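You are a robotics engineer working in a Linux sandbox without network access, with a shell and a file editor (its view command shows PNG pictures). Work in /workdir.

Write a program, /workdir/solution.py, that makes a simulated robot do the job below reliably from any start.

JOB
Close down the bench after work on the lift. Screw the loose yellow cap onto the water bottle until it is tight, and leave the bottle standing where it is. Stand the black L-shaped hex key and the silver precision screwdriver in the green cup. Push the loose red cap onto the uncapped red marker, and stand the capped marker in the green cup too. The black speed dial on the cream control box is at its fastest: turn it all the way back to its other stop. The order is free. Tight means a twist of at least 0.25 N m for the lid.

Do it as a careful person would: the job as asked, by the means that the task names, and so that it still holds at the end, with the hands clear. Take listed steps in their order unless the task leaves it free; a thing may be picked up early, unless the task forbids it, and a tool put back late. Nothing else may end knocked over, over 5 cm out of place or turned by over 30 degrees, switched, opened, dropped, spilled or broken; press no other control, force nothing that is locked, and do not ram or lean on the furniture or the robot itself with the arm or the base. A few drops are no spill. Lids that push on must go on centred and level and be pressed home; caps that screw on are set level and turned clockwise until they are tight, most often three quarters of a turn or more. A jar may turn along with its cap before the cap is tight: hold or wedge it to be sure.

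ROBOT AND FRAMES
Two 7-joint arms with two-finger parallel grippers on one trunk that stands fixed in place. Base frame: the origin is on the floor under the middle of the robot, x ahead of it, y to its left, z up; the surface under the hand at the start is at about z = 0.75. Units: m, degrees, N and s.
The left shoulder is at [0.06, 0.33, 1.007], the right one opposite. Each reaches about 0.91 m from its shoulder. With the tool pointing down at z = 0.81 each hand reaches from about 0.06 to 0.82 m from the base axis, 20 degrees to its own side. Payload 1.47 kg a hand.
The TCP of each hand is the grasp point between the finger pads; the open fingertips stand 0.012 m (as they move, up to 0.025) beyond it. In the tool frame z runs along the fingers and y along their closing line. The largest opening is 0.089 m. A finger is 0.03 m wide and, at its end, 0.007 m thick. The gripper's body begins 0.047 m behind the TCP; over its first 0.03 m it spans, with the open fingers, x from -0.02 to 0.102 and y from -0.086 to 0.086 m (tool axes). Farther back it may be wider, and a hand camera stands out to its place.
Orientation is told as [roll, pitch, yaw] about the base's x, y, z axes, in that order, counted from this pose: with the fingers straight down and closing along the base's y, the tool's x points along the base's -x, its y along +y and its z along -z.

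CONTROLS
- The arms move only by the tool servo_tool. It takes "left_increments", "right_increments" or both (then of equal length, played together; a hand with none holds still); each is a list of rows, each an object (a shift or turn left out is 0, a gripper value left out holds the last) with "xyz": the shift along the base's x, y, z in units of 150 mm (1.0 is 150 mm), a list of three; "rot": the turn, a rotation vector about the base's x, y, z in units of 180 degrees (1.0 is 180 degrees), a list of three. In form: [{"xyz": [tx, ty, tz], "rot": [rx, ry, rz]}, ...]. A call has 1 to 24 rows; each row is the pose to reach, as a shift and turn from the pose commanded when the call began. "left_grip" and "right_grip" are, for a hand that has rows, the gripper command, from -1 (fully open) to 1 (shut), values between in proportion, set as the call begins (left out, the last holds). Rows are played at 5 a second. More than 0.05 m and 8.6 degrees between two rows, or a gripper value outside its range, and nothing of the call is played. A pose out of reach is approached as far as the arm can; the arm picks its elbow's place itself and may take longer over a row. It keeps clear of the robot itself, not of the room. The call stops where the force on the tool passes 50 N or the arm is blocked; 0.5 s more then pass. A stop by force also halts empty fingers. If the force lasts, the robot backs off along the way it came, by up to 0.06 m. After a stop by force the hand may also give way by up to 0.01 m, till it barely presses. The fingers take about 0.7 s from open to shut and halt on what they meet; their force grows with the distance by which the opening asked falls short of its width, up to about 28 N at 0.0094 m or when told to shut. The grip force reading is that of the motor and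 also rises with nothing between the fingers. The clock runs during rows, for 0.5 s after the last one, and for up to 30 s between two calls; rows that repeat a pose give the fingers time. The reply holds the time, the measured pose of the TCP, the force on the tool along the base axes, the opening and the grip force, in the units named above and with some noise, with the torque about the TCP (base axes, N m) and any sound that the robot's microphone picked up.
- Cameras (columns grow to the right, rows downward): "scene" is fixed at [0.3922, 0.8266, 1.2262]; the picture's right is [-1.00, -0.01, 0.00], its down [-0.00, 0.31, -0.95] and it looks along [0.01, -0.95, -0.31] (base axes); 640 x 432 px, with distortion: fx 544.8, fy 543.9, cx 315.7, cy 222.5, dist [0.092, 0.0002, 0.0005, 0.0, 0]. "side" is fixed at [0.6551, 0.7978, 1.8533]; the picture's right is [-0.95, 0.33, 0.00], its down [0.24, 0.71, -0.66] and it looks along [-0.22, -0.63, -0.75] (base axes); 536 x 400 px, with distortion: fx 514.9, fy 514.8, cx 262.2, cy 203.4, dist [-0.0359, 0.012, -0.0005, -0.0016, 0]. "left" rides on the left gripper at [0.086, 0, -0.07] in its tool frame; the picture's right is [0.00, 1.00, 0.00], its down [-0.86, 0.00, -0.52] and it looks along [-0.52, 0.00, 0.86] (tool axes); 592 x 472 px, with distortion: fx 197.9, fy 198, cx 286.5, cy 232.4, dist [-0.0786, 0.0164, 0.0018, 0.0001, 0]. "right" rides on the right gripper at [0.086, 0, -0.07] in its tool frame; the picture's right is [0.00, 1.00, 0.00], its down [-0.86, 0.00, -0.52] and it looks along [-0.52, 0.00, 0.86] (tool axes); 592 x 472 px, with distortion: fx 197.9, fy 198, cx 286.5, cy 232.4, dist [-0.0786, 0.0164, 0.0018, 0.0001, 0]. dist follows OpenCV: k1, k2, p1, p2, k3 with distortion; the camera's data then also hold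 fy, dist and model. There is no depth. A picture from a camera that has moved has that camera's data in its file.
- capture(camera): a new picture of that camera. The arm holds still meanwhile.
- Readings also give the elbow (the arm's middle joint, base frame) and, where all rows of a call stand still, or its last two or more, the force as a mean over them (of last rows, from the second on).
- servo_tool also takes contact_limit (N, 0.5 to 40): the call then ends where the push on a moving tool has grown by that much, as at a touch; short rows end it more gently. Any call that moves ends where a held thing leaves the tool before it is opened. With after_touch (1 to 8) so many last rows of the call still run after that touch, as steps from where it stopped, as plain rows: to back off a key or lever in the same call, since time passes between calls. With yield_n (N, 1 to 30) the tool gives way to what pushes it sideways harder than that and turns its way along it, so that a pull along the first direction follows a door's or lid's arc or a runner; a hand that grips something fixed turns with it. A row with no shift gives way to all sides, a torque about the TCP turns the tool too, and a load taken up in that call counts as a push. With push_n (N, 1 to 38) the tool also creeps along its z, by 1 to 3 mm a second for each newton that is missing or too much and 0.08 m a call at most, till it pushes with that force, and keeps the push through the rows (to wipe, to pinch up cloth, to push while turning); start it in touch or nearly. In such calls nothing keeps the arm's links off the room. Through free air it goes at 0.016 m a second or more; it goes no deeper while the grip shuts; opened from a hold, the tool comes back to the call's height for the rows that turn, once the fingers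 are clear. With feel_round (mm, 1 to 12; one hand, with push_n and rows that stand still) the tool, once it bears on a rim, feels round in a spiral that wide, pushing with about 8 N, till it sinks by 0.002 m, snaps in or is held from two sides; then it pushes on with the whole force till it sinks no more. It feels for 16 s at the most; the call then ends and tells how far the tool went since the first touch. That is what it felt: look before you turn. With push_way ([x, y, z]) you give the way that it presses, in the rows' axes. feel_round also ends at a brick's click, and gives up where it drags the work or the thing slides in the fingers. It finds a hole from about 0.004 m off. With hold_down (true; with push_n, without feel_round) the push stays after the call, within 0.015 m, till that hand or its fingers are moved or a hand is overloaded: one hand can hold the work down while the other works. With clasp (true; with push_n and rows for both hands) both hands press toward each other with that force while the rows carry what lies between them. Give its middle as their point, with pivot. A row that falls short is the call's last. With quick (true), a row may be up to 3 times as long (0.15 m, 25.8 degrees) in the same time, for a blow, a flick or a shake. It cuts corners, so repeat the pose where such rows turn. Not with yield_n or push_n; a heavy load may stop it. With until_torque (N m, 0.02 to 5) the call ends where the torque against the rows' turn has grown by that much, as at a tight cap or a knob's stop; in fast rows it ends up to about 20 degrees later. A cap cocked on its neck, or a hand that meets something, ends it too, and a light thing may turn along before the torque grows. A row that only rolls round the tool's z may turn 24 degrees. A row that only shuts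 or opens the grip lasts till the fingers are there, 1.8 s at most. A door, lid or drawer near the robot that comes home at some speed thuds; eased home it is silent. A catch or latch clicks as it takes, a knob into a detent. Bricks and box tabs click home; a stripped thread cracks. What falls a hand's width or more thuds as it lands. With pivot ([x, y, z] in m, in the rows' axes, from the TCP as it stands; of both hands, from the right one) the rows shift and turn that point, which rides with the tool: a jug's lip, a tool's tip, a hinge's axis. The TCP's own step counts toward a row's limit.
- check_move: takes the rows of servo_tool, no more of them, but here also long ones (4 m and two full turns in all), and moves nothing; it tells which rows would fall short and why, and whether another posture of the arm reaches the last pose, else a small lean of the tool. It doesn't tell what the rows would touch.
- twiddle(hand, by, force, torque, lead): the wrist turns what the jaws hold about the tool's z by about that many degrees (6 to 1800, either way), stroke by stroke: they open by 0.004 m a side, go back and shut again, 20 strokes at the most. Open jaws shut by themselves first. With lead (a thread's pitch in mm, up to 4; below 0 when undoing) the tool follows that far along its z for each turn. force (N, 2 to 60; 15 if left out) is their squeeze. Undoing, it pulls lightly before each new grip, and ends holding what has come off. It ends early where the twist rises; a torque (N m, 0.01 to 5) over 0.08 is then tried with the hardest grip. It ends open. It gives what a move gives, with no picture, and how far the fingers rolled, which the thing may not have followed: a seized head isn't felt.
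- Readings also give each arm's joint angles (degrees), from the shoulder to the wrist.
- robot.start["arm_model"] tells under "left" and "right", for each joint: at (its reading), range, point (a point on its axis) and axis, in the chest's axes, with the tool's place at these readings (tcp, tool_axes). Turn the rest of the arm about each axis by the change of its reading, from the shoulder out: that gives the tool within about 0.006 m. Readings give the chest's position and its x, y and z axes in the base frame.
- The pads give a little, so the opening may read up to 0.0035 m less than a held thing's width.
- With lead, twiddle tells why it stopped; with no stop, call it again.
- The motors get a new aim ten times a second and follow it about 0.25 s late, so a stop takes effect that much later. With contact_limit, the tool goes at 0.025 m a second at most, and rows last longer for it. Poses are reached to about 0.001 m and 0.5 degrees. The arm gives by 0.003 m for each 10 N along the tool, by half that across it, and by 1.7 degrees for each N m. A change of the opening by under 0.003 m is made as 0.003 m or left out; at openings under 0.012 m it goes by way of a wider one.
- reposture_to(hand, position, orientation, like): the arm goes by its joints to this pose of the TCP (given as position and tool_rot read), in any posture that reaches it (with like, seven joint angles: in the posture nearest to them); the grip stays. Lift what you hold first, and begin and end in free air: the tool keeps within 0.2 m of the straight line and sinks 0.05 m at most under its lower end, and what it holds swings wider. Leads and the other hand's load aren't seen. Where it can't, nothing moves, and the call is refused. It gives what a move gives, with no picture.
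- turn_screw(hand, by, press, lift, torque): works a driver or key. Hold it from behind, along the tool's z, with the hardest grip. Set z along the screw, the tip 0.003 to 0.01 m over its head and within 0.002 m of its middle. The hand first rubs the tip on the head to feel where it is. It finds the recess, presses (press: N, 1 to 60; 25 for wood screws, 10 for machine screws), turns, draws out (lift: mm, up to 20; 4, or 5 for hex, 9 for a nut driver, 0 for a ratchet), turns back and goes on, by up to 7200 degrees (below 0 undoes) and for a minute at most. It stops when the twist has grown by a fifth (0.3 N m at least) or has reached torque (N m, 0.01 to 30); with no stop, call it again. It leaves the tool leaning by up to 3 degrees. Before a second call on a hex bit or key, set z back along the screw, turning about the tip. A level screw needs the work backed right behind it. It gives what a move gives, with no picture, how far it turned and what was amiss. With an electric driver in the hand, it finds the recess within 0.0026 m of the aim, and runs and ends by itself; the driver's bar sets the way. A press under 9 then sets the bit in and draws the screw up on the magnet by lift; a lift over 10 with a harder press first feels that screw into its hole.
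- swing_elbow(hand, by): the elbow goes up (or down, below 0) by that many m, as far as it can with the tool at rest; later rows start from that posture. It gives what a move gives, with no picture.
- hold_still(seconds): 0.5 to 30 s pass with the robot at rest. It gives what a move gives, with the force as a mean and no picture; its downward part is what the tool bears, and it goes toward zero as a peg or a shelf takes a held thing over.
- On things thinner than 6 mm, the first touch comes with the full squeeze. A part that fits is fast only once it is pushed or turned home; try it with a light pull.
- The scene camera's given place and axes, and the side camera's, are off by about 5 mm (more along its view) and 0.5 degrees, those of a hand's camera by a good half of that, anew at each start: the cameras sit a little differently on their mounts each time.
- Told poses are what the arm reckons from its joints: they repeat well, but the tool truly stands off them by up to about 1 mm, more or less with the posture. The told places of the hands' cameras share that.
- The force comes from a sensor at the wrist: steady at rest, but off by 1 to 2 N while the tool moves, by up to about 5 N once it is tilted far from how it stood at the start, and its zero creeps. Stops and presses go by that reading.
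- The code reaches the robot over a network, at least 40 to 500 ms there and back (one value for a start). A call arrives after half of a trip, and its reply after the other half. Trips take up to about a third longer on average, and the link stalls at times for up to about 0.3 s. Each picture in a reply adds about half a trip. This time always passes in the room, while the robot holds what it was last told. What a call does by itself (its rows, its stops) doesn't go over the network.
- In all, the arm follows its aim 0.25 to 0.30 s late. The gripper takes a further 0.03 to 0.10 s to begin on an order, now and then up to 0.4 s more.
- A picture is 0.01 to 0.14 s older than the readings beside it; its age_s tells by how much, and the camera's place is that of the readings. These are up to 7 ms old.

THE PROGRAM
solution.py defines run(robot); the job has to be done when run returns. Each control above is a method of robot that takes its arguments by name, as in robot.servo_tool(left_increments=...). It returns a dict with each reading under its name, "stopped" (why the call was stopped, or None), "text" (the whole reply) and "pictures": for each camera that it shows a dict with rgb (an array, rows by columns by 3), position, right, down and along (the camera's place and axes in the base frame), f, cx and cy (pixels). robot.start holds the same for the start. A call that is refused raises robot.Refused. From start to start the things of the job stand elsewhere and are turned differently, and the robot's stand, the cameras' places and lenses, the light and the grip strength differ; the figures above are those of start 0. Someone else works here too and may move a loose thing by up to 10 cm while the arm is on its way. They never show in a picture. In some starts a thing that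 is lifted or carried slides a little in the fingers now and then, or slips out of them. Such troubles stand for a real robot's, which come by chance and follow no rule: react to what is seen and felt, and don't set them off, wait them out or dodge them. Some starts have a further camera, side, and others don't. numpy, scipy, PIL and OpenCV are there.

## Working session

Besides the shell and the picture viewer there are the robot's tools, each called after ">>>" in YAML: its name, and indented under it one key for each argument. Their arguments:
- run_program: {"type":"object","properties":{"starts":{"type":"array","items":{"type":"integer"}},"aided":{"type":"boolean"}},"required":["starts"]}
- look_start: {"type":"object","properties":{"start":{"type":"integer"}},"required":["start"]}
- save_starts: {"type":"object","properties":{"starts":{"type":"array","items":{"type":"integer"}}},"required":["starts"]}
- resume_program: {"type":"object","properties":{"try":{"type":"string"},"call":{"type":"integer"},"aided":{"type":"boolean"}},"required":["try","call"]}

Start 0 reads:
t: 0.0
left_position: [0.347, 0.1831, 1.1496]
left_tool_rot: [0.0, 0.0, 0.0]
left_ft_force: [0.0, 0.0, 0.0]
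left_moment: [0.0, 0.0, 0.0]
left_opening: 0.0887
left_grip_force: 0.1
left_joint angles: [50.9, -29.0, -16.1, 112.6, -7.7, 95.4, -144.0]
left_elbow: [0.0088, 0.4153, 1.288]
right_position: [0.3733, -0.1192, 1.1]
right_tool_rot: [0.2, -0.1, -0.2]
right_ft_force: [0.0, 0.0, 0.0]
right_moment: [0.0, 0.0, 0.0]
right_opening: 0.0887
right_grip_force: 0.0
right_joint angles: [54.1, -20.2, -16.3, 114.5, -5.5, 84.9, -140.5]
right_elbow: [0.0402, -0.3819, 1.2987]
chest position: [-0.0001, -0.0001, 1.0069]
chest axes: [[1.0, -0.0002, 0.0], [0.0002, 1.0, 0.0], [0.0, 0.0, 1.0]]
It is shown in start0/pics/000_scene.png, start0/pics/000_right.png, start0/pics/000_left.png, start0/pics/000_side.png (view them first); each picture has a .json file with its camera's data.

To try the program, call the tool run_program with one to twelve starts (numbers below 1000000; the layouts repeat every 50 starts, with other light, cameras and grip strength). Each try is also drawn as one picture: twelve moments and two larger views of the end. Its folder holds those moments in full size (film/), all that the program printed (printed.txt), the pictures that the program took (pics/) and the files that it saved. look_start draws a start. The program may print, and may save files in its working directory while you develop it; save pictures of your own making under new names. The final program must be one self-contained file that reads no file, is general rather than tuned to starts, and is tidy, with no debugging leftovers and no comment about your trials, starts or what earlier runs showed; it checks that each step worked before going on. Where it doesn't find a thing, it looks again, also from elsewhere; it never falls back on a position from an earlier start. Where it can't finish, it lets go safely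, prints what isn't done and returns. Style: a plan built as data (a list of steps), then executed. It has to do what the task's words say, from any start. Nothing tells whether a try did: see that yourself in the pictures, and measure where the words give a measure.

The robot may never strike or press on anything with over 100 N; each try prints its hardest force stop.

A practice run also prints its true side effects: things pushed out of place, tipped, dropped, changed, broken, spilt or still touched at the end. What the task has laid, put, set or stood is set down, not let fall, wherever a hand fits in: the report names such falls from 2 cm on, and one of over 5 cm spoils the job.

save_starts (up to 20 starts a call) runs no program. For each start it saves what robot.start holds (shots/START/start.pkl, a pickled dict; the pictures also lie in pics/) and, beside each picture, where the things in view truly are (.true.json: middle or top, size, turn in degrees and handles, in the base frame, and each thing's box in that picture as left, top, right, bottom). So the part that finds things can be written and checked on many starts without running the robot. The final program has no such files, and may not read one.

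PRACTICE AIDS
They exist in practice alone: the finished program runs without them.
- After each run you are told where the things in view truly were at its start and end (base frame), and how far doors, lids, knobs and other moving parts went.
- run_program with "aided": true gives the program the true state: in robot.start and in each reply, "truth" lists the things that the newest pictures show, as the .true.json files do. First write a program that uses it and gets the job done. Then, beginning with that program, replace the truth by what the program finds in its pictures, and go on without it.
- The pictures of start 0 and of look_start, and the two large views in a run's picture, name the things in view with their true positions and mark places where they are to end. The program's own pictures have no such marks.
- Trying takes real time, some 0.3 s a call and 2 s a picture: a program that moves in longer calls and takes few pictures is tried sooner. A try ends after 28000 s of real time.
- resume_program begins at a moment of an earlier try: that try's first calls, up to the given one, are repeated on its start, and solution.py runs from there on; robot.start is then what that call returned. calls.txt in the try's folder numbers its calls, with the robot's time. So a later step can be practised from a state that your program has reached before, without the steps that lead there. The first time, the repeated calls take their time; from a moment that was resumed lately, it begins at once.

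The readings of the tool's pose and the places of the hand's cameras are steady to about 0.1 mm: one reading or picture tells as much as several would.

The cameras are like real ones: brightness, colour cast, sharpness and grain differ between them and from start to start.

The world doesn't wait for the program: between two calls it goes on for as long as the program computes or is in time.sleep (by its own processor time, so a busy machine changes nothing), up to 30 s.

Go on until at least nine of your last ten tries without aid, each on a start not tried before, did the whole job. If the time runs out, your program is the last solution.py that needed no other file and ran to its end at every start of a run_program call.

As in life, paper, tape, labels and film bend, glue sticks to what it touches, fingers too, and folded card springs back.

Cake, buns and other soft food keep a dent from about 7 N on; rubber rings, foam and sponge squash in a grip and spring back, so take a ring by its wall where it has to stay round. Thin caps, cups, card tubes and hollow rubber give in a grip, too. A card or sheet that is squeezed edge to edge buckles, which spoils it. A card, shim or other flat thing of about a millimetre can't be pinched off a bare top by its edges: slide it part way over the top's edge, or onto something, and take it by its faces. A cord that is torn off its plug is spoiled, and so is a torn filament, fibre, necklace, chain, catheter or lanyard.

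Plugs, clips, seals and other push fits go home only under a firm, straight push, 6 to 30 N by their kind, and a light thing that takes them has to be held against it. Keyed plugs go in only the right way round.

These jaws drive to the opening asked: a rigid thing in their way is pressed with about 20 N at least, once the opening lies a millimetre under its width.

```bash
cd /workdir; ls -laR . | head -50; cat start0/pics/*.json; nproc; free -g; python3 -c "import cv2, scipy, numpy, sys; print(cv2.__version__, scipy.__version__, numpy.__version__, sys.version)"; pip list 2>/dev/null
```

```text
.:
total 16
drwxr-xr-x  4 agent agent 4096 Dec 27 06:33 .
drwxr-xr-x 22 root  root  4096 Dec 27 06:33 ..
drwxr-xr-x  2 agent agent 4096 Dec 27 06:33 pics
drwxr-xr-x  3 agent agent 4096 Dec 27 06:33 start0

./pics:
total 8
drwxr-xr-x 2 agent agent 4096 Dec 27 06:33 .
drwxr-xr-x 4 agent agent 4096 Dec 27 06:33 ..

./start0:
total 12
drwxr-xr-x 3 agent agent 4096 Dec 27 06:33 .
drwxr-xr-x 4 agent agent 4096 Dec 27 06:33 ..
drwxr-xr-x 2 agent agent 4096 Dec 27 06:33 pics

./start0/pics:
total 1452
drwxr-xr-x 2 agent agent   4096 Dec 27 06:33 .
drwxr-xr-x 3 agent agent   4096 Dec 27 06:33 ..
-rw-r--r-- 1 agent agent    270 Jan  1  1970 000_left.json
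-rw-r--r-- 1 agent agent 379555 Jan  1  1970 000_left.png
-rw-r--r-- 1 agent agent    275 Jan  1  1970 000_right.json
-rw-r--r-- 1 agent agent 372440 Jan  1  1970 000_right.png
-rw-r--r-- 1 agent agent    269 Jan  1  1970 000_scene.json
-rw-r--r-- 1 agent agent 386056 Jan  1  1970 000_scene.png
-rw-r--r-- 1 agent agent    276 Jan  1  1970 000_side.json
-rw-r--r-- 1 agent agent 316500 Jan  1  1970 000_side.png
{"position": [0.2606, 0.1838, 1.2193], "right": [0.0012, 1.0, 0.0], "down": [0.8567, -0.001, 0.5158], "along": [0.5158, -0.0006, -0.8567], "f": 197.9, "cx": 286.5, "cy": 232.4, "fy": 198.0, "dist": [-0.0786, 0.0164, 0.0018, 0.0001, 0], "model": "radial", "age_s": 0.045}{"position": [0.2866, -0.1196, 1.1701], "right": [0.0048, 1.0, 0.0025], "down": [0.8557, -0.0053, 0.5175], "along": [0.5175, -0.0004, -0.8557], "f": 197.9, "cx": 286.5, "cy": 232.4, "fy": 198.0, "dist": [-0.0786, 0.0164, 0.0018, 0.0001, 0], "model": "radial", "age_s": 0.028}{"position": [0.3922, 0.8266, 1.2262], "right": [-1.0, -0.0089, 0.0], "down": [-0.0027, 0.3052, -0.9523], "along": [0.0085, -0.9522, -0.3052], "f": 544.8, "cx": 315.7, "cy": 222.5, "fy": 543.9, "dist": [0.092, 0.0002, 0.0005, 0.0, 0], "model": "radial", "age_s": 0.091}{"position": [0.6551, 0.7978, 1.8533], "right": [-0.9455, 0.3256, 0.0], "down": [0.244, 0.7083, -0.6624], "along": [-0.2157, -0.6263, -0.7492], "f": 514.9, "cx": 262.2, "cy": 203.4, "fy": 514.8, "dist": [-0.0359, 0.012, -0.0005, -0.0016, 0], "model": "radial", "age_s": 0.062}2
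               total        used        free      shared  buff/cache   available
Mem:               3           0           3           0           0           3
Swap:              0           0           0
4.12.0 1.16.1 2.3.5 3.13.15 (main, Aug  5 2026, 12:25:43) [GCC 15.3.0]
```

View /workdir/start0/pics/000_scene.png

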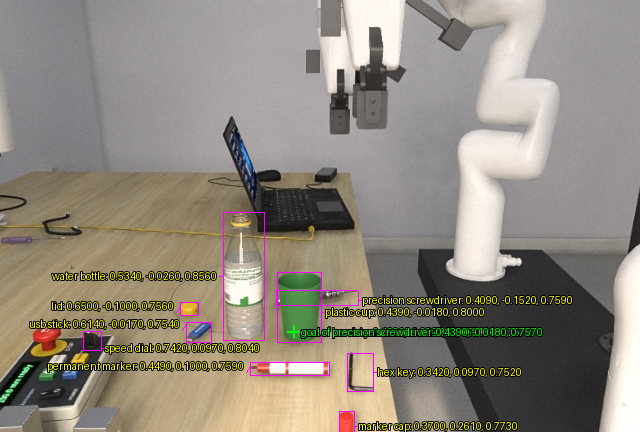

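View /workdir/start0/pics/000_right.png

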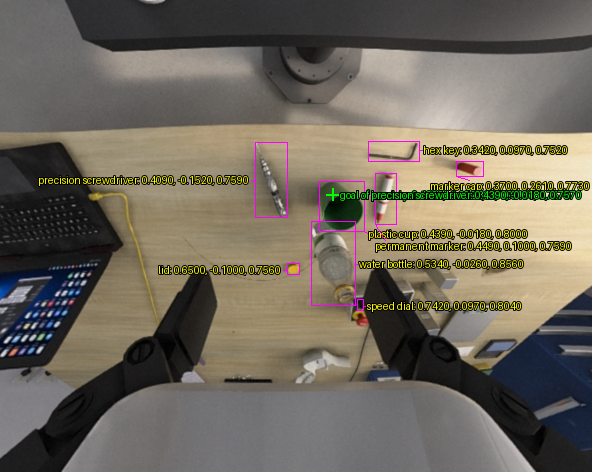

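View /workdir/start0/pics/000_left.png

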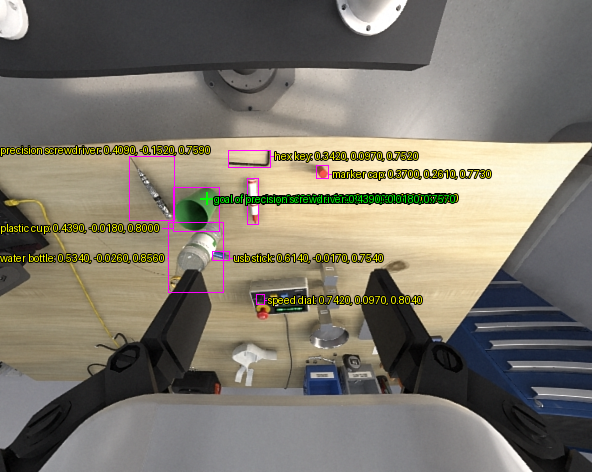

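View /workdir/start0/pics/000_side.png

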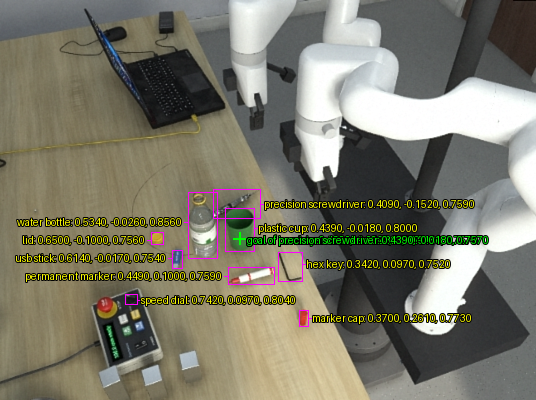

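>>> save_starts:
  starts: [0,1,2,3,4,5,6,7,8,9,10,11,12,13,14,15,16,17,18,19]

```text
shots/0: start.pkl, pics/000_scene.true.json, pics/000_right.true.json, pics/000_left.true.json, pics/000_side.true.json
shots/1: start.pkl, pics/000_scene.true.json, pics/000_right.true.json, pics/000_left.true.json, pics/000_side.true.json
shots/2: start.pkl, pics/000_scene.true.json, pics/000_right.true.json, pics/000_left.true.json, pics/000_side.true.json
shots/3: start.pkl, pics/000_scene.true.json, pics/000_right.true.json, pics/000_left.true.json, pics/000_side.true.json
shots/4: start.pkl, pics/000_scene.true.json, pics/000_right.true.json, pics/000_left.true.json, pics/000_side.true.json
shots/5: start.pkl, pics/000_scene.true.json, pics/000_right.true.json, pics/000_left.true.json, pics/000_side.true.json
shots/6: start.pkl, pics/000_scene.true.json, pics/000_right.true.json, pics/000_left.true.json, pics/000_side.true.json
shots/7: start.pkl, pics/000_scene.true.json, pics/000_right.true.json, pics/000_left.true.json, pics/000_side.true.json
shots/8: start.pkl, pics/000_scene.true.json, pics/000_right.true.json, pics/000_left.true.json, pics/000_side.true.json
shots/9: start.pkl, pics/000_scene.true.json, pics/000_right.true.json, pics/000_left.true.json, pics/000_side.true.json
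shots/10: start.pkl, pics/000_scene.true.json, pics/000_right.true.json, pics/000_left.true.json, pics/000_side.true.json
shots/11: start.pkl, pics/000_scene.true.json, pics/000_right.true.json, pics/000_left.true.json, pics/000_side.true.json
shots/12: start.pkl, pics/000_scene.true.json, pics/000_right.true.json, pics/000_left.true.json, pics/000_side.true.json
shots/13: start.pkl, pics/000_scene.true.json, pics/000_right.true.json, pics/000_left.true.json, pics/000_side.true.json
shots/14: start.pkl, pics/000_scene.true.json, pics/000_right.true.json, pics/000_left.true.json, pics/000_side.true.json
shots/15: start.pkl, pics/000_scene.true.json, pics/000_right.true.json, pics/000_left.true.json, pics/000_side.true.json
shots/16: start.pkl, pics/000_scene.true.json, pics/000_right.true.json, pics/000_left.true.json, pics/000_side.true.json
shots/17: start.pkl, pics/000_scene.true.json, pics/000_right.true.json, pics/000_left.true.json, pics/000_side.true.json
shots/18: start.pkl, pics/000_scene.true.json, pics/000_right.true.json, pics/000_left.true.json, pics/000_side.true.json
shots/19: start.pkl, pics/000_scene.true.json, pics/000_right.true.json, pics/000_left.true.json, pics/000_side.true.json
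```

```bash
cd /workdir; ls shots/0 shots/0/pics; cat shots/0/pics/000_scene.true.json; echo; python3 -c "
import pickle
s=pickle.load(open('shots/0/start.pkl','rb'))
for k,v in s.items():
    if k=='pictures':
        for c,p in v.items(): print(c,{a:(b.shape if hasattr(b,'shape') else b) for a,b in p.items()})
    else: print(k,':',v)
"; df -h /workdir; which gcc g++ cc
```

```text
shots/0:
pics
start.pkl

shots/0/pics:
000_left.json
000_left.png
000_left.true.json
000_right.json
000_right.png
000_right.true.json
000_scene.json
000_scene.png
000_scene.true.json
000_side.json
000_side.png
000_side.true.json
{"time_s": 0.0, "things": [{"name": "water bottle", "centre": [0.534, -0.026, 0.856], "size": [0.064, 0.064, 0.213], "yaw": 8.0, "tilt": 0, "foot_top_z": [0.75, 0.963], "box": [223, 212, 264, 340]}, {"name": "hex key", "centre": [0.342, 0.097, 0.752], "size": [0.095, 0.036, 0.005], "yaw": 86.0, "tilt": 0, "foot_top_z": [0.75, 0.755], "handles": [[0.356, 0.086, 0.752]], "box": [347, 353, 373, 391]}, {"name": "plastic cup", "centre": [0.439, -0.018, 0.8], "size": [0.074, 0.072, 0.1], "yaw": 14.0, "tilt": 0, "foot_top_z": [0.75, 0.85], "box": [277, 272, 321, 342]}, {"name": "permanent marker", "centre": [0.449, 0.1, 0.759], "size": [0.018, 0.018, 0.118], "yaw": -90.0, "tilt": 90, "foot_top_z": [0.748, 0.769], "box": [250, 362, 329, 375]}, {"name": "precision screwdriver", "centre": [0.409, -0.152, 0.759], "size": [0.166, 0.018, 0.018], "yaw": -161.0, "tilt": 1, "foot_top_z": [0.748, 0.769], "box": [276, 290, 358, 305]}, {"name": "speed dial", "centre": [0.742, 0.097, 0.804], "handles": [[0.742, 0.097, 0.81]], "moves": "turns", "axis": [0.0, 0.0, -1.0], "pivot": [0.742, 0.097, 0.796], "now": 70.0, "shut_open": [0.0, 70.0], "box": [83, 331, 101, 350]}, {"name": "marker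 cap", "centre": [0.37, 0.261, 0.773], "size": [0.02, 0.018, 0.046], "yaw": -90.0, "tilt": 0, "foot_top_z": [0.75, 0.796], "box": [339, 411, 354, 446]}, {"name": "usb stick", "centre": [0.614, -0.017, 0.754], "size": [0.018, 0.008, 0.056], "yaw": -20.0, "tilt": 90, "foot_top_z": [0.75, 0.758], "box": [186, 322, 211, 342]}, {"name": "lid", "centre": [0.65, -0.1, 0.756], "size": [0.032, 0.032, 0.013], "yaw": -90.0, "tilt": 0, "foot_top_z": [0.75, 0.763], "box": [180, 302, 198, 315]}]}
stopped : None
text : t: 0.0
left_position: [0.347, 0.1831, 1.1496]
left_tool_rot: [0.0, 0.0, 0.0]
left_ft_force: [0.0, 0.0, 0.0]
left_moment: [0.0, 0.0, 0.0]
left_opening: 0.0887
left_grip_force: 0.1
left_joint angles: [50.9, -29.0, -16.1, 112.6, -7.7, 95.4, -144.0]
left_elbow: [0.0088, 0.4153, 1.288]
right_position: [0.3733, -0.1192, 1.1]
right_tool_rot: [0.2, -0.1, -0.2]
right_ft_force: [0.0, 0.0, 0.0]
right_moment: [0.0, 0.0, 0.0]
right_opening: 0.0887
right_grip_force: 0.0
right_joint angles: [54.1, -20.2, -16.3, 114.5, -5.5, 84.9, -140.5]
right_elbow: [0.0402, -0.3819, 1.2987]
chest position: [-0.0001, -0.0001, 1.0069]
chest axes: [[1.0, -0.0002, 0.0], [0.0002, 1.0, 0.0], [0.0, 0.0, 1.0]]
t : 0.0
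left_position : [0.347, 0.1831, 1.1496]
left_tool_rot : [0.0, 0.0, 0.0]
left_ft_force : [0.0, 0.0, 0.0]
left_moment : [0.0, 0.0, 0.0]
left_opening : 0.0887
left_grip_force : 0.1
left_joint angles : [50.9, -29.0, -16.1, 112.6, -7.7, 95.4, -144.0]
left_elbow : [0.0088, 0.4153, 1.288]
right_position : [0.3733, -0.1192, 1.1]
right_tool_rot : [0.2, -0.1, -0.2]
right_ft_force : [0.0, 0.0, 0.0]
right_moment : [0.0, 0.0, 0.0]
right_opening : 0.0887
right_grip_force : 0.0
right_joint angles : [54.1, -20.2, -16.3, 114.5, -5.5, 84.9, -140.5]
right_elbow : [0.0402, -0.3819, 1.2987]
chest position : [-0.0001, -0.0001, 1.0069]
chest axes : [[1.0, -0.0002, 0.0], [0.0002, 1.0, 0.0], [0.0, 0.0, 1.0]]
scene {'position': (3,), 'right': (3,), 'down': (3,), 'along': (3,), 'f': 544.8, 'cx': 315.7, 'cy': 222.5, 'fy': 543.9, 'dist': (5,), 'model': 'radial', 'age_s': 0.091, 'rgb': (432, 640, 3)}
right {'position': (3,), 'right': (3,), 'down': (3,), 'along': (3,), 'f': 197.9, 'cx': 286.5, 'cy': 232.4, 'fy': 198.0, 'dist': (5,), 'model': 'radial', 'age_s': 0.028, 'rgb': (472, 592, 3)}
left {'position': (3,), 'right': (3,), 'down': (3,), 'along': (3,), 'f': 197.9, 'cx': 286.5, 'cy': 232.4, 'fy': 198.0, 'dist': (5,), 'model': 'radial', 'age_s': 0.045, 'rgb': (472, 592, 3)}
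side {'position': (3,), 'right': (3,), 'down': (3,), 'along': (3,), 'f': 514.9, 'cx': 262.2, 'cy': 203.4, 'fy': 514.8, 'dist': (5,), 'model': 'radial', 'age_s': 0.062, 'rgb': (400, 536, 3)}
arm_model : {'left': {'at': [50.88, -29.04, -16.08, 112.62, -7.75, 95.45, -144.0], 'range': [[-175.0, 175.0], [-116.0, 118.0], [-175.0, 175.0], [-3.0, 181.0], [-175.0, 175.0], [-95.0, 178.0], [-175.0, 175.0]], 'point': [[0.06, 0.33, 0.0], [0.06, 0.33, 0.0], [-0.0297, 0.4403, 0.2562], [0.0094, 0.4153, 0.2807], [0.2855, 0.2276, 0.3894], [0.2855, 0.2276, 0.3894], [0.3469, 0.183, 0.2924]], 'axis': [[0.0, 0.0, -1.0], [0.7758, 0.631, 0.0], [0.3063, -0.3766, -0.8743], [0.5927, 0.7942, -0.1344], [-0.8054, 0.5851, -0.0944], [0.5877, 0.809, -0.0002], [0.0006, -0.0002, 1.0]], 'slides': [False, False, False, False, False, False, False], 'tcp': [0.3469, 0.183, 0.1426], 'tool_axes': [[-1.0, -0.0001, 0.0006], [-0.0001, 1.0, 0.0002], [-0.0006, 0.0002, -1.0]]}, 'right': {'at': [54.09, -20.24, -16.25, 114.49, -5.5, 84.87, -140.52], 'range': [[-175.0, 175.0], [-116.0, 118.0], [-175.0, 175.0], [-3.0, 181.0], [-175.0, 175.0], [-95.0, 178.0], [-175.0, 175.0]], 'point': [[0.06, -0.33, 0.0], [0.06, -0.33, 0.0], [0.0005, -0.4121, 0.2749], [0.0402, -0.3824, 0.2923], [0.3142, -0.168, 0.3395], [0.3142, -0.168, 0.3395], [0.3732, -0.1196, 0.2427]], 'axis': [[0.0, 0.0, 1.0], [-0.8099, 0.5866, 0.0], [-0.203, -0.2802, 0.9382], [-0.6235, 0.7758, 0.0968], [0.7712, 0.6307, -0.0866], [-0.633, 0.7742, 0.0014], [0.0013, 0.0029, -1.0]], 'slides': [False, False, False, False, False, False, False], 'tcp': [0.3734, -0.1192, 0.0929], 'tool_axes': [[-1.0, 0.0037, -0.0013], [0.0037, 1.0, 0.0029], [0.0013, 0.0029, -1.0]]}}
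Filesystem      Size  Used Avail Use% Mounted on
/dev/vda        252G  1.4G   80G   2% /which: no gcc in (/usr/local/sbin:/usr/local/bin:/usr/sbin:/usr/bin:/sbin:/bin)
which: no g++ in (/usr/local/sbin:/usr/local/bin:/usr/sbin:/usr/bin:/sbin:/bin)
which: no cc in (/usr/local/sbin:/usr/local/bin:/usr/sbin:/usr/bin:/sbin:/bin)
```

>>> save_starts:
  starts: [20,21,22,23,24,25,26,27,28,29]

```text
shots/20: start.pkl, pics/000_scene.true.json, pics/000_right.true.json, pics/000_left.true.json, pics/000_side.true.json
shots/21: start.pkl, pics/000_scene.true.json, pics/000_right.true.json, pics/000_left.true.json, pics/000_side.true.json
shots/22: start.pkl, pics/000_scene.true.json, pics/000_right.true.json, pics/000_left.true.json, pics/000_side.true.json
shots/23: start.pkl, pics/000_scene.true.json, pics/000_right.true.json, pics/000_left.true.json, pics/000_side.true.json
shots/24: start.pkl, pics/000_scene.true.json, pics/000_right.true.json, pics/000_left.true.json, pics/000_side.true.json
shots/25: start.pkl, pics/000_scene.true.json, pics/000_right.true.json, pics/000_left.true.json, pics/000_side.true.json
shots/26: start.pkl, pics/000_scene.true.json, pics/000_right.true.json, pics/000_left.true.json, pics/000_side.true.json
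shots/27: start.pkl, pics/000_scene.true.json, pics/000_right.true.json, pics/000_left.true.json, pics/000_side.true.json
shots/28: start.pkl, pics/000_scene.true.json, pics/000_right.true.json, pics/000_left.true.json, pics/000_side.true.json
shots/29: start.pkl, pics/000_scene.true.json, pics/000_right.true.json, pics/000_left.true.json, pics/000_side.true.json
```

```bash
cd /workdir; mkdir -p dev; cat > dev/tab.py <<'E'
import pickle,json,glob
import numpy as np
T={}
for i in range(30):
    s=pickle.load(open(f'shots/{i}/start.pkl','rb'))
    th={}
    for f in glob.glob(f'shots/{i}/pics/*.true.json'):
        for t in json.load(open(f))['things']: th[t['name']]=t
    T[i]=th
    def g(n):
        t=th.get(n)
        if not t: return '   -none-        '
        return '%.2f,%5.2f,%4d'%(t['centre'][0],t['centre'][1],t.get('yaw',t.get('now')))
    print('%2d'%i,'|'.join(g(n) for n in ['water bottle','lid','plastic cup','hex key','precision screwdriver','permanent marker','marker cap','speed dial']))
names=set(n for i in T for n in T[i])
for n in names:
    print(n,len([i for i in T if n in T[i]]),set((tuple(T[i][n].get('size',[])),T[i][n].get('tilt'),tuple(T[i][n].get('foot_top_z',[]))) for i in T if n in T[i]))
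print(set((T[i]['speed dial']['centre'][2],tuple(T[i]['speed dial']['axis']),tuple(T[i]['speed dial']['shut_open'])) for i in T if 'speed dial' in T[i]))
for i in range(0,30,3):
    s=pickle.load(open(f'shots/{i}/start.pkl','rb'))
    print(i,s['left_position'],s['right_position'],s['chest position'],s['pictures']['scene']['position'],s['pictures']['left']['f'],s['pictures']['left']['rgb'].shape,list(s['pictures']))
E
python3 dev/tab.py
```

```text
 0 0.53,-0.03,   8|0.65,-0.10, -90|0.44,-0.02,  14|0.34, 0.10,  86|0.41,-0.15,-161|0.45, 0.10, -90|0.37, 0.26, -90|0.74, 0.10,  70
 1 0.40,-0.15, -78|   -none-        |0.57,-0.15, -64|0.45, 0.38,  -3|0.37,-0.41, 106|0.50, 0.00, -90|0.42, 0.16, -90|0.79,-0.00,  70
 2 0.38,-0.08,  35|   -none-        |0.57, 0.24,-118|0.47, 0.40, -35|0.49,-0.10,  73|0.45, 0.10, -90|0.37, 0.26, -90|0.74, 0.10,  70
 3 0.46, 0.17,  38|   -none-        |0.57, 0.10, -90|0.46, 0.32,  82|0.56,-0.18,  84|0.45, 0.05, -90|0.37, 0.21, -90|0.74, 0.05,  70
 4 0.49,-0.06,   0|   -none-        |0.62, 0.08,-172|0.45, 0.13,-114|0.51,-0.24, -93|0.50, 0.05, -90|0.42, 0.21, -90|0.79, 0.05,  70
 5 0.48,-0.03,  46|   -none-        |0.57, 0.10, -90|0.49, 0.21,-166|0.44,-0.28, -18|0.45, 0.05, -90|0.37, 0.21, -90|0.74, 0.05,  70
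 6 0.57,-0.30, 146|   -none-        |0.47,-0.11,-124|0.47, 0.36,-178|0.35,-0.47,-101|0.45, 0.00, -90|0.37, 0.16, -90|0.74,-0.00,  70
 7 0.46,-0.10,  46|   -none-        |0.50, 0.28,  -2|0.43, 0.18,  95|0.33,-0.13,-135|0.40, 0.10, -90|0.32, 0.26, -90|0.69, 0.10,  70
 8 0.32,-0.21,-100|0.60,-0.20, -90|0.45,-0.09,  68|0.35, 0.27, -97|0.34,-0.47, -95|0.40, 0.00, -90|0.32, 0.16, -90|0.69,-0.00,  70
 9 0.51,-0.30, -95|   -none-        |0.43, 0.18, 109|0.43, 0.30, -33|0.41,-0.20, -87|0.40, 0.00, -90|0.32, 0.16, -90|0.69,-0.00,  70
10 0.54, 0.01,-176|0.65,-0.10, -90|0.48, 0.18,  51|0.48, 0.45,  68|0.37,-0.16, -95|0.45, 0.10, -90|0.37, 0.26, -90|0.74, 0.10,  70
11 0.42, 0.10,-179|   -none-        |0.53, 0.13, -66|0.39, 0.32,  -4|0.33,-0.29,  93|0.45, 0.00, -90|0.37, 0.16, -90|0.74,-0.00,  70
12 0.46,-0.06,   1|0.65,-0.15, -90|0.49, 0.14, -73|0.56, 0.26, -95|0.36,-0.19,-132|0.45, 0.05, -90|0.37, 0.21, -90|0.74, 0.05,  70
13 0.42,-0.11,-106|   -none-        |0.54, 0.14,  69|0.41, 0.34, 163|0.54,-0.22, 151|0.45, 0.00, -90|0.37, 0.16, -90|0.74,-0.00,  70
14 0.34,-0.14, -22|0.60,-0.10, -90|0.37, 0.03, 150|0.31, 0.18, -23|0.42,-0.23, 175|0.40, 0.10, -90|0.32, 0.26, -90|0.69, 0.10,  70
15 0.38,-0.12,   9|   -none-        |0.52, 0.23, -91|0.49, 0.12,  -1|0.36,-0.29, 101|0.40, 0.00, -90|0.32, 0.16, -90|0.69,-0.00,  70
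16 0.54,-0.09,-102|   -none-        |0.55, 0.29, 141|0.39, 0.31, 118|0.39,-0.12,-122|0.50, 0.05, -90|0.42, 0.21, -90|0.79, 0.05,  70
17 0.56,-0.05, 162|   -none-        |0.60, 0.13,-175|0.50, 0.18, 168|0.42,-0.17, 108|0.50, 0.05, -90|0.42, 0.21, -90|0.79, 0.05,  70
18 0.56,-0.27,-135|0.65,-0.20, -90|0.49, 0.13,  25|0.40, 0.24,  83|0.35,-0.39,-136|0.45, 0.00, -90|0.37, 0.16, -90|0.74,-0.00,  70
19 0.53,-0.10, 107|   -none-        |0.61, 0.19,  79|0.47, 0.12, 103|0.43,-0.28, 135|0.50, 0.05, -90|0.42, 0.21, -90|0.79, 0.05,  70
20 0.34,-0.10, -74|0.65,-0.15, -90|0.54, 0.16,-168|0.55, 0.41,-102|0.38,-0.31,  11|0.45, 0.05, -90|0.37, 0.21, -90|0.74, 0.05,  70
21 0.41,-0.02, 173|   -none-        |0.57, 0.10, -90|0.54, 0.21, 148|0.50,-0.22, 139|0.45, 0.05, -90|0.37, 0.21, -90|0.74, 0.05,  70
22 0.56, 0.17,  83|   -none-        |0.39,-0.06, -70|0.38, 0.35, 106|0.56,-0.29,  26|0.45, 0.05, -90|0.37, 0.21, -90|0.74, 0.05,  70
23 0.53,-0.06, -26|   -none-        |0.54, 0.22,-167|0.42, 0.14, 137|0.63,-0.28, -30|0.50, 0.05, -90|0.42, 0.21, -90|0.79, 0.05,  70
24 0.35,-0.14, -31|   -none-        |0.52, 0.25, 132|0.43, 0.43,  39|0.31,-0.30, -90|0.45, 0.05, -90|0.37, 0.21, -90|0.74, 0.05,  70
25 0.47, 0.03, -28|   -none-        |0.60, 0.18,-147|0.50, 0.41, 152|0.52,-0.25, 174|0.50, 0.10, -90|0.42, 0.26, -90|0.79, 0.10,  70
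26 0.41,-0.04,  97|   -none-        |0.43, 0.12,  99|0.53, 0.25,-168|0.46,-0.25,  59|0.45, 0.05, -90|0.37, 0.21, -90|0.74, 0.05,  70
27 0.33,-0.20,-137|0.60,-0.15, -90|0.41, 0.15,  -8|0.44,-0.02,  98|0.50,-0.28, -35|0.40, 0.05, -90|0.32, 0.21, -90|0.69, 0.05,  70
28 0.61, 0.04,-100|   -none-        |0.61, 0.23, 169|0.45, 0.34, 150|0.49,-0.30,  75|0.50, 0.00, -90|0.42, 0.16, -90|0.79,-0.00,  70
29 0.37,-0.10,-163|   -none-        |0.53,-0.08,  17|0.43, 0.17,  68|0.39,-0.28,-178|0.45, 0.05, -90|0.37, 0.21, -90|0.74, 0.05,  70
permanent marker 30 {((0.018, 0.018, 0.118), 90, (0.748, 0.769))}
water bottle 30 {((0.064, 0.064, 0.213), 0, (0.75, 0.963))}
short test block 9 {((0.036, 0.036, 0.075), 0, (0.75, 0.825))}
down button 2 {((), None, ())}
probe button 1 {((), None, ())}
hex key 30 {((0.095, 0.036, 0.005), 0, (0.75, 0.755))}
power switch 2 {((), None, ())}
middle test block 1 {((0.036, 0.036, 0.09), 0, (0.75, 0.84))}
plastic cup 30 {((0.074, 0.072, 0.1), 0, (0.75, 0.85))}
speed dial 30 {((), None, ())}
marker cap 30 {((0.02, 0.018, 0.046), 0, (0.75, 0.796))}
precision screwdriver 30 {((0.166, 0.018, 0.018), 1, (0.748, 0.769))}
lid 8 {((0.032, 0.032, 0.013), 0, (0.75, 0.763))}
usb stick 10 {((0.018, 0.008, 0.056), 90, (0.75, 0.758))}
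{(0.804, (0.0, 0.0, -1.0), (0.0, 70.0))}
0 [0.347, 0.1831, 1.1496] [0.3733, -0.1192, 1.1] [-0.0001, -0.0001, 1.0069] [0.3922 0.8266 1.2262] 197.9 (472, 592, 3) ['scene', 'right', 'left', 'side']
3 [0.3264, 0.2164, 1.1712] [0.3783, -0.0997, 1.1482] [0.0, 0.0001, 1.007] [ 0.6388 -0.7691  1.1281] 197.9 (472, 592, 3) ['scene', 'right', 'left', 'side']
6 [0.3751, 0.1117, 1.1899] [0.4091, -0.2749, 1.1562] [0.0002, 0.0001, 1.007] [1.1048 0.5922 1.1457] 197.9 (472, 592, 3) ['scene', 'right', 'left', 'side']
9 [0.3743, 0.1149, 1.1205] [0.3408, -0.1926, 1.2012] [-0.0, -0.0, 1.0069] [0.0081 0.7005 1.3099] 197.9 (472, 592, 3) ['scene', 'right', 'left', 'side']
12 [0.3463, 0.1823, 1.1631] [0.3697, -0.1291, 1.1051] [-0.0001, 0.0001, 1.0072] [ 1.2002 -0.2209  1.1564] 197.9 (472, 592, 3) ['scene', 'right', 'left', 'side']
15 [0.3761, 0.1094, 1.1382] [0.3473, -0.1805, 1.1821] [-0.0002, -0.0, 1.007] [ 1.1454 -0.3021  1.2064] 197.9 (472, 592, 3) ['scene', 'right', 'left', 'side']
18 [0.3768, 0.106, 1.1914] [0.3809, -0.2616, 1.0975] [0.0, 0.0001, 1.0069] [0.6555 0.7025 1.3408] 197.9 (472, 592, 3) ['scene', 'right', 'left', 'side']
21 [0.3571, 0.1609, 1.1641] [0.3523, -0.1707, 1.1282] [-0.0, 0.0001, 1.0071] [1.5344 0.0194 1.3946] 197.9 (472, 592, 3) ['scene', 'right', 'left', 'side']
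24 [0.3969, 0.2375, 1.0939] [0.3599, -0.1543, 1.1613] [0.0001, -0.0, 1.007] [ 0.7701 -0.7978  1.1831] 197.9 (472, 592, 3) ['scene', 'right', 'left', 'side']
27 [0.3747, 0.1131, 1.1589] [0.4128, -0.2732, 1.0951] [-0.0001, 0.0001, 1.007] [0.0168 0.726  1.1402] 197.9 (472, 592, 3) ['scene', 'right', 'left', 'side']
```

```bash
cd /workdir; cat > dev/sheet.py <<'E'
import pickle,sys,cv2,numpy as np
cam=sys.argv[1]; ids=[int(a) for a in sys.argv[2].split(',')]
ims=[]
for i in ids:
    s=pickle.load(open(f'shots/{i}/start.pkl','rb'))
    im=s['pictures'][cam]['rgb'][...,::-1].copy()
    cv2.putText(im,str(i),(5,25),0,0.9,(0,0,255),2)
    ims.append(im)
n=3
rows=[np.hstack(ims[k:k+n]) for k in range(0,len(ims),n)]
cv2.imwrite('dev/sheet.png',np.vstack(rows))
E
python3 dev/sheet.py scene 1,2,3,6,9,12,15,21,24
```

```text
(no output)
```

View /workdir/dev/sheet.png

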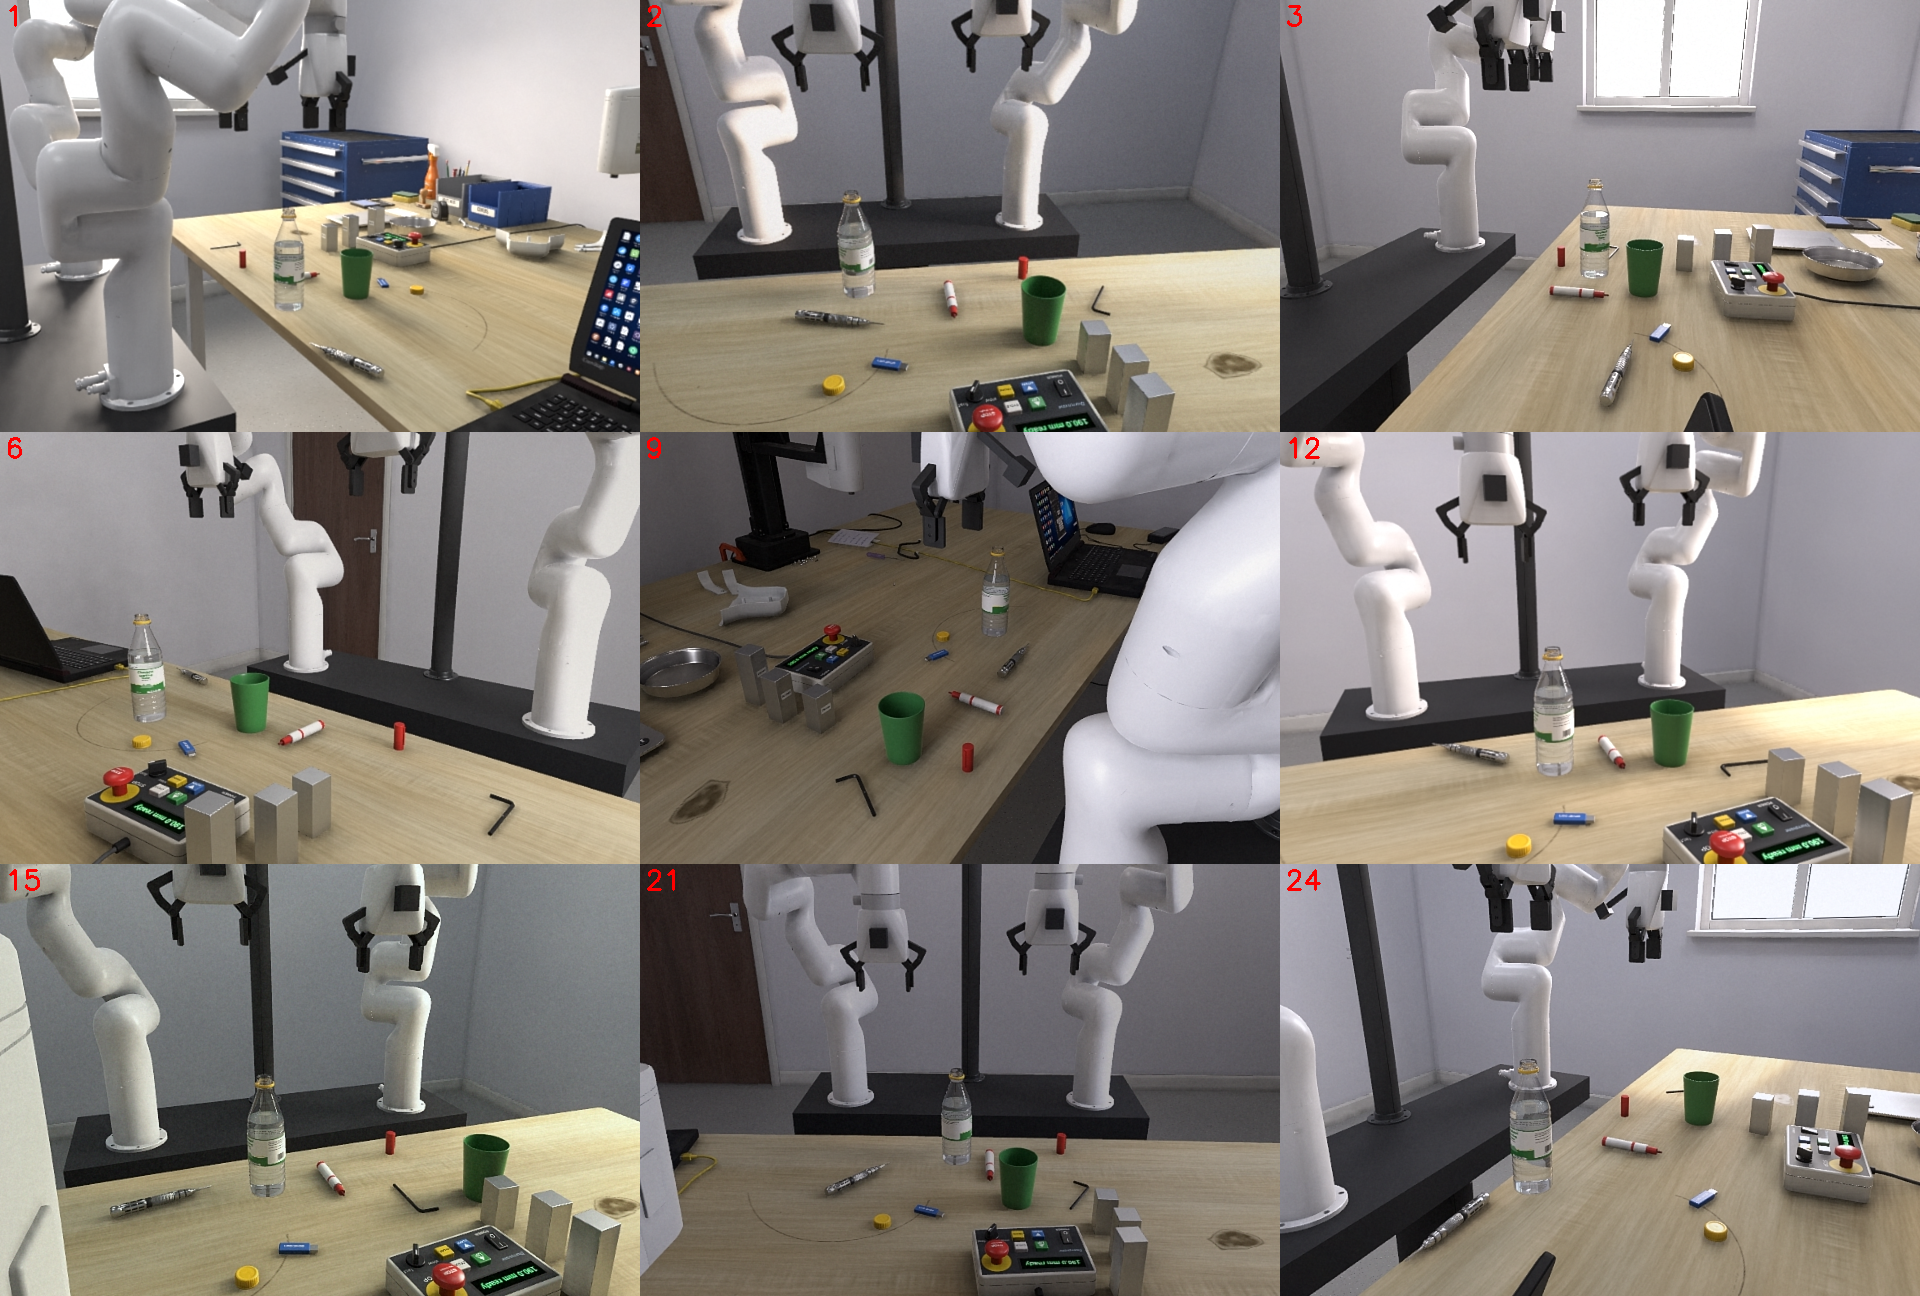

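```bash
cd /workdir; python3 dev/sheet.py left 1,3,6,9,15,21; cat shots/1/pics/000_right.true.json | python3 -c "
import json,sys
for t in json.load(sys.stdin)['things']: print(t)"
```

```text
{'name': 'water bottle', 'centre': [0.403, -0.146, 0.856], 'size': [0.064, 0.064, 0.213], 'yaw': -78.0, 'tilt': 0, 'foot_top_z': [0.75, 0.963], 'box': [326, 137, 388, 190]}
{'name': 'hex key', 'centre': [0.45, 0.377, 0.752], 'size': [0.095, 0.036, 0.005], 'yaw': -3.0, 'tilt': 0, 'foot_top_z': [0.75, 0.755], 'handles': [[0.44, 0.362, 0.752]], 'box': [523, 158, 552, 197]}
{'name': 'plastic cup', 'centre': [0.567, -0.152, 0.8], 'size': [0.074, 0.072, 0.1], 'yaw': -64.0, 'tilt': 0, 'foot_top_z': [0.75, 0.85], 'box': [319, 209, 355, 253]}
{'name': 'permanent marker', 'centre': [0.499, 0.0, 0.759], 'size': [0.018, 0.018, 0.118], 'yaw': -90.0, 'tilt': 90, 'foot_top_z': [0.748, 0.769], 'box': [386, 170, 406, 217]}
{'name': 'precision screwdriver', 'centre': [0.374, -0.415, 0.759], 'size': [0.166, 0.018, 0.018], 'yaw': 106.0, 'tilt': 1, 'foot_top_z': [0.748, 0.769], 'box': [180, 127, 253, 156]}
{'name': 'speed dial', 'centre': [0.792, -0.003, 0.804], 'handles': [[0.792, -0.003, 0.81]], 'moves': 'turns', 'axis': [0.0, 0.0, -1.0], 'pivot': [0.792, -0.003, 0.796], 'now': 70.0, 'shut_open': [0.0, 70.0]}
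{'name': 'marker cap', 'centre': [0.42, 0.161, 0.773], 'size': [0.02, 0.018, 0.046], 'yaw': -90.0, 'tilt': 0, 'foot_top_z': [0.75, 0.796], 'box': [461, 160, 485, 173]}
```

View /workdir/dev/sheet.png

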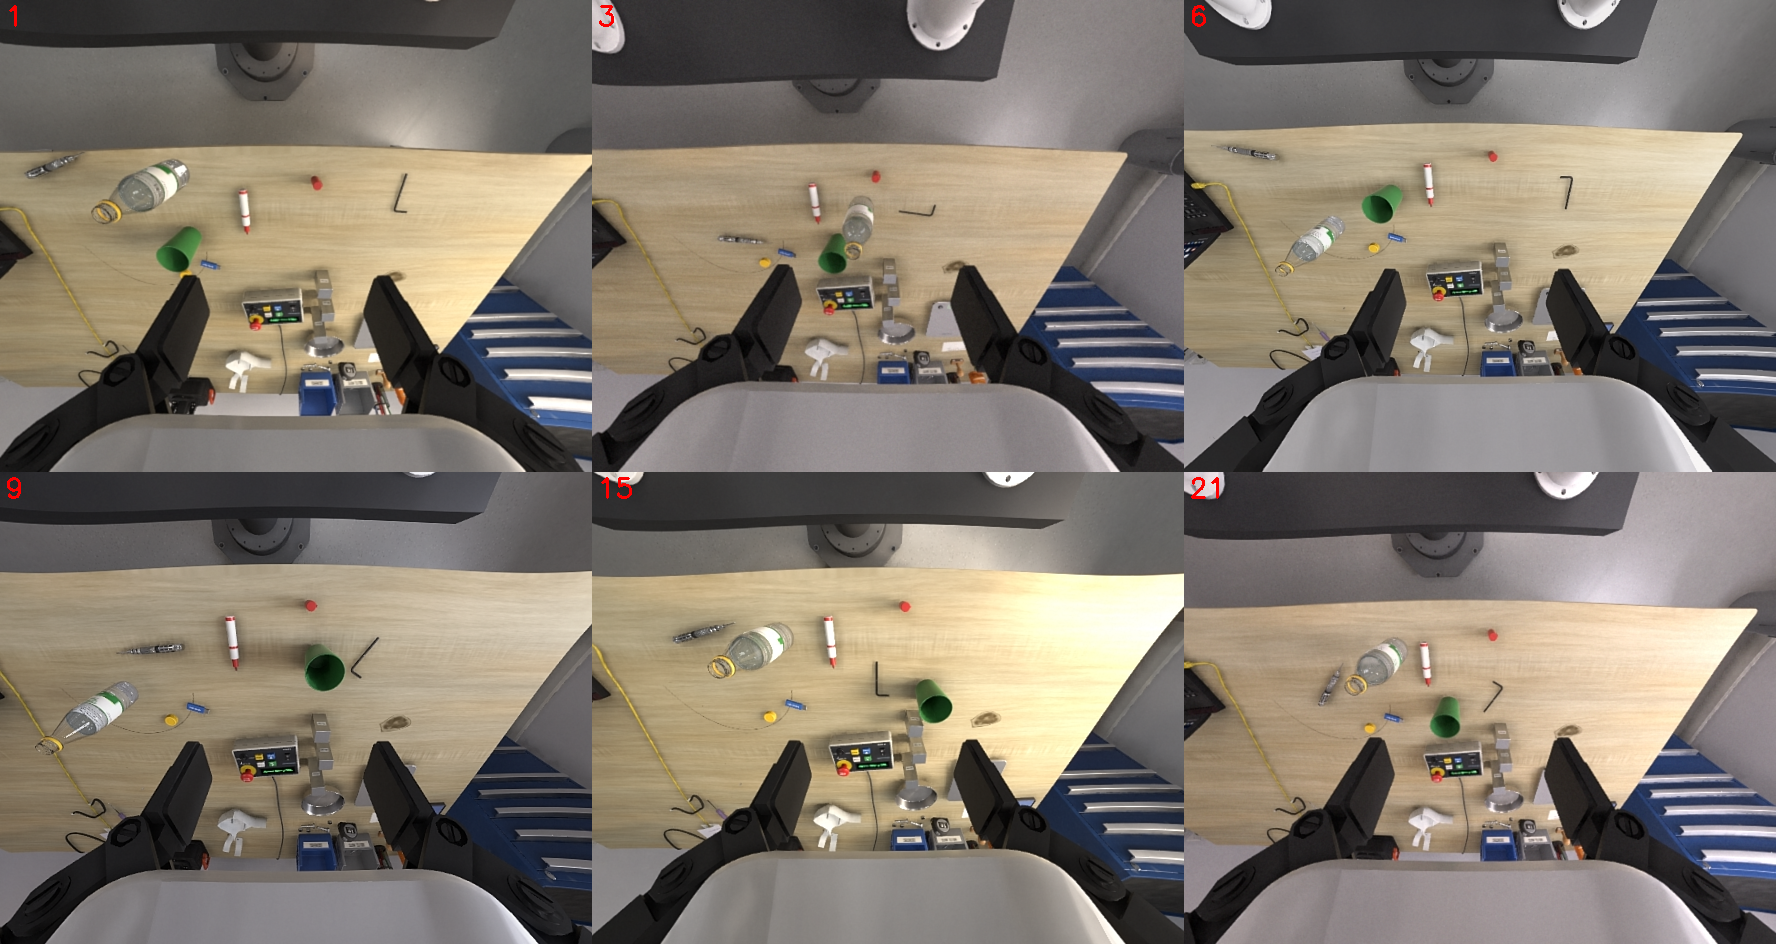

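```bash
cd /workdir; cat > dev/base0.py <<'E'
import time, pickle
import numpy as np
from scipy.spatial.transform import Rotation as Rot
R0=np.diag([-1.,1,-1])
def rpy2R(r): return Rot.from_euler('xyz',r,degrees=True).as_matrix()@R0
def R2rpy(R): return Rot.from_matrix(R@R0).as_euler('xyz',degrees=True)
def down(yaw=0,pitch=0,roll=0): return rpy2R([roll,pitch,yaw])
class B:
    def __init__(s,robot):
        s.r=robot; s.last=robot.start; s.cmd={}; s.n=0
        for h in('left','right'): s.sync(h)
    def pose(s,h): return np.array(s.last[h+'_position']),rpy2R(s.last[h+'_tool_rot'])
    def sync(s,h): s.cmd[h]=s.pose(h)
    def call(s,name,show=False,**k):
        t=time.time(); r=getattr(s.r,name)(**k)
        if 'left_position' in r: s.last=r
        if show: print(name,{a:b for a,b in k.items() if 'incr' not in a},'\n',r['text'],list(r.get('pictures',{})),list(r), 'real %.1f'%(time.time()-t))
        return r
    def brief(s,h,tag=''):
        l=s.last
        print(tag,h,'t',l['t'],'p',l[h+'_position'],'rot',l[h+'_tool_rot'],'F',l[h+'_ft_force'],'M',l[h+'_moment'],'op',l[h+'_opening'],l[h+'_grip_force'],'q',l[h+'_joint angles'],'stop',l['stopped'])
    def move(s,h,p=None,R=None,grip=None,step=0.045,astep=8.,show=False,n=None,**k):
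        p0,Ra=s.cmd[h]
        p=p0 if p is None else np.array(p,float); R=Ra if R is None else R
        rv=Rot.from_matrix(R@Ra.T).as_rotvec()
        N=n or max(1,int(np.ceil(max(np.linalg.norm(p-p0)/step,np.degrees(np.linalg.norm(rv))/astep))))
        done=0
        while done<N:
            m=min(24,N-done)
            rows=[{'xyz':((p-p0)*(i+1)/N/0.15).tolist(),'rot':(rv*(i+1)/N/np.pi).tolist()} for i in range(m)]
            kk=dict(k); kk[h+'_increments']=rows
            if grip is not None: kk[h+'_grip']=grip
            r=s.call('servo_tool',show,**kk); done+=m
            if r['stopped']: s.sync(h); return r
        s.cmd[h]=(p,R); return r
    def cap(s,c,tag):
        r=s.call('capture',camera=c)
        pickle.dump({k:v for k,v in r.items()},open(f'{tag}.pkl','wb'))
        return r
E
cat dev/base0.py - > solution.py <<'E'
def run(robot):
    b=B(robot)
    T={t['name']:t for t in robot.start['truth']}
    print(list(T))
    def cam_over(h,xy,z,yaw,tag,pitch=0):
        R=down(yaw,pitch)
        p=np.array([xy[0],xy[1],z])+R@np.array([-0.05,0,0])
        b.move(h,[p[0],p[1],1.05],R,show=(tag=='mcap'))
        b.move(h,p,R); b.brief(h,tag); print('  cmd',p.round(4))
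        r=b.cap(h,tag)
        if tag=='mcap': print(r['text'],list(r))
        b.move(h,[p[0],p[1],1.05])
    b.move('right',[0.35,-0.35,1.1])
    cam_over('left',T['marker cap']['centre'],0.82,0,'mcap')
    cam_over('left',np.array(T['permanent marker']['centre'])+[0,0.03,0],0.83,0,'marker')
    cam_over('left',T['speed dial']['centre'],0.86,0,'dial')
    b.move('left',[0.35,0.35,1.1])
    cam_over('right',T['lid']['centre'],0.80,0,'lid')
    cam_over('right',np.array(T['precision screwdriver']['centre'])+[0,-0.02,0],0.83,0,'driver')
    cam_over('right',T['water bottle']['centre'],1.0,0,'bottle')
    b.move('right',[0.35,-0.35,1.1])
    for g in (0,0.5,0.8,1):
        b.move('right',grip=g); b.brief('right','grip%s'%g)
    b.cap('right','shut')
    r=b.call('check_move',True,right_increments=[{'xyz':[2,0,0]},{'xyz':[5,0,0]}])
    print(r)
E
```

```text
(no output)
```

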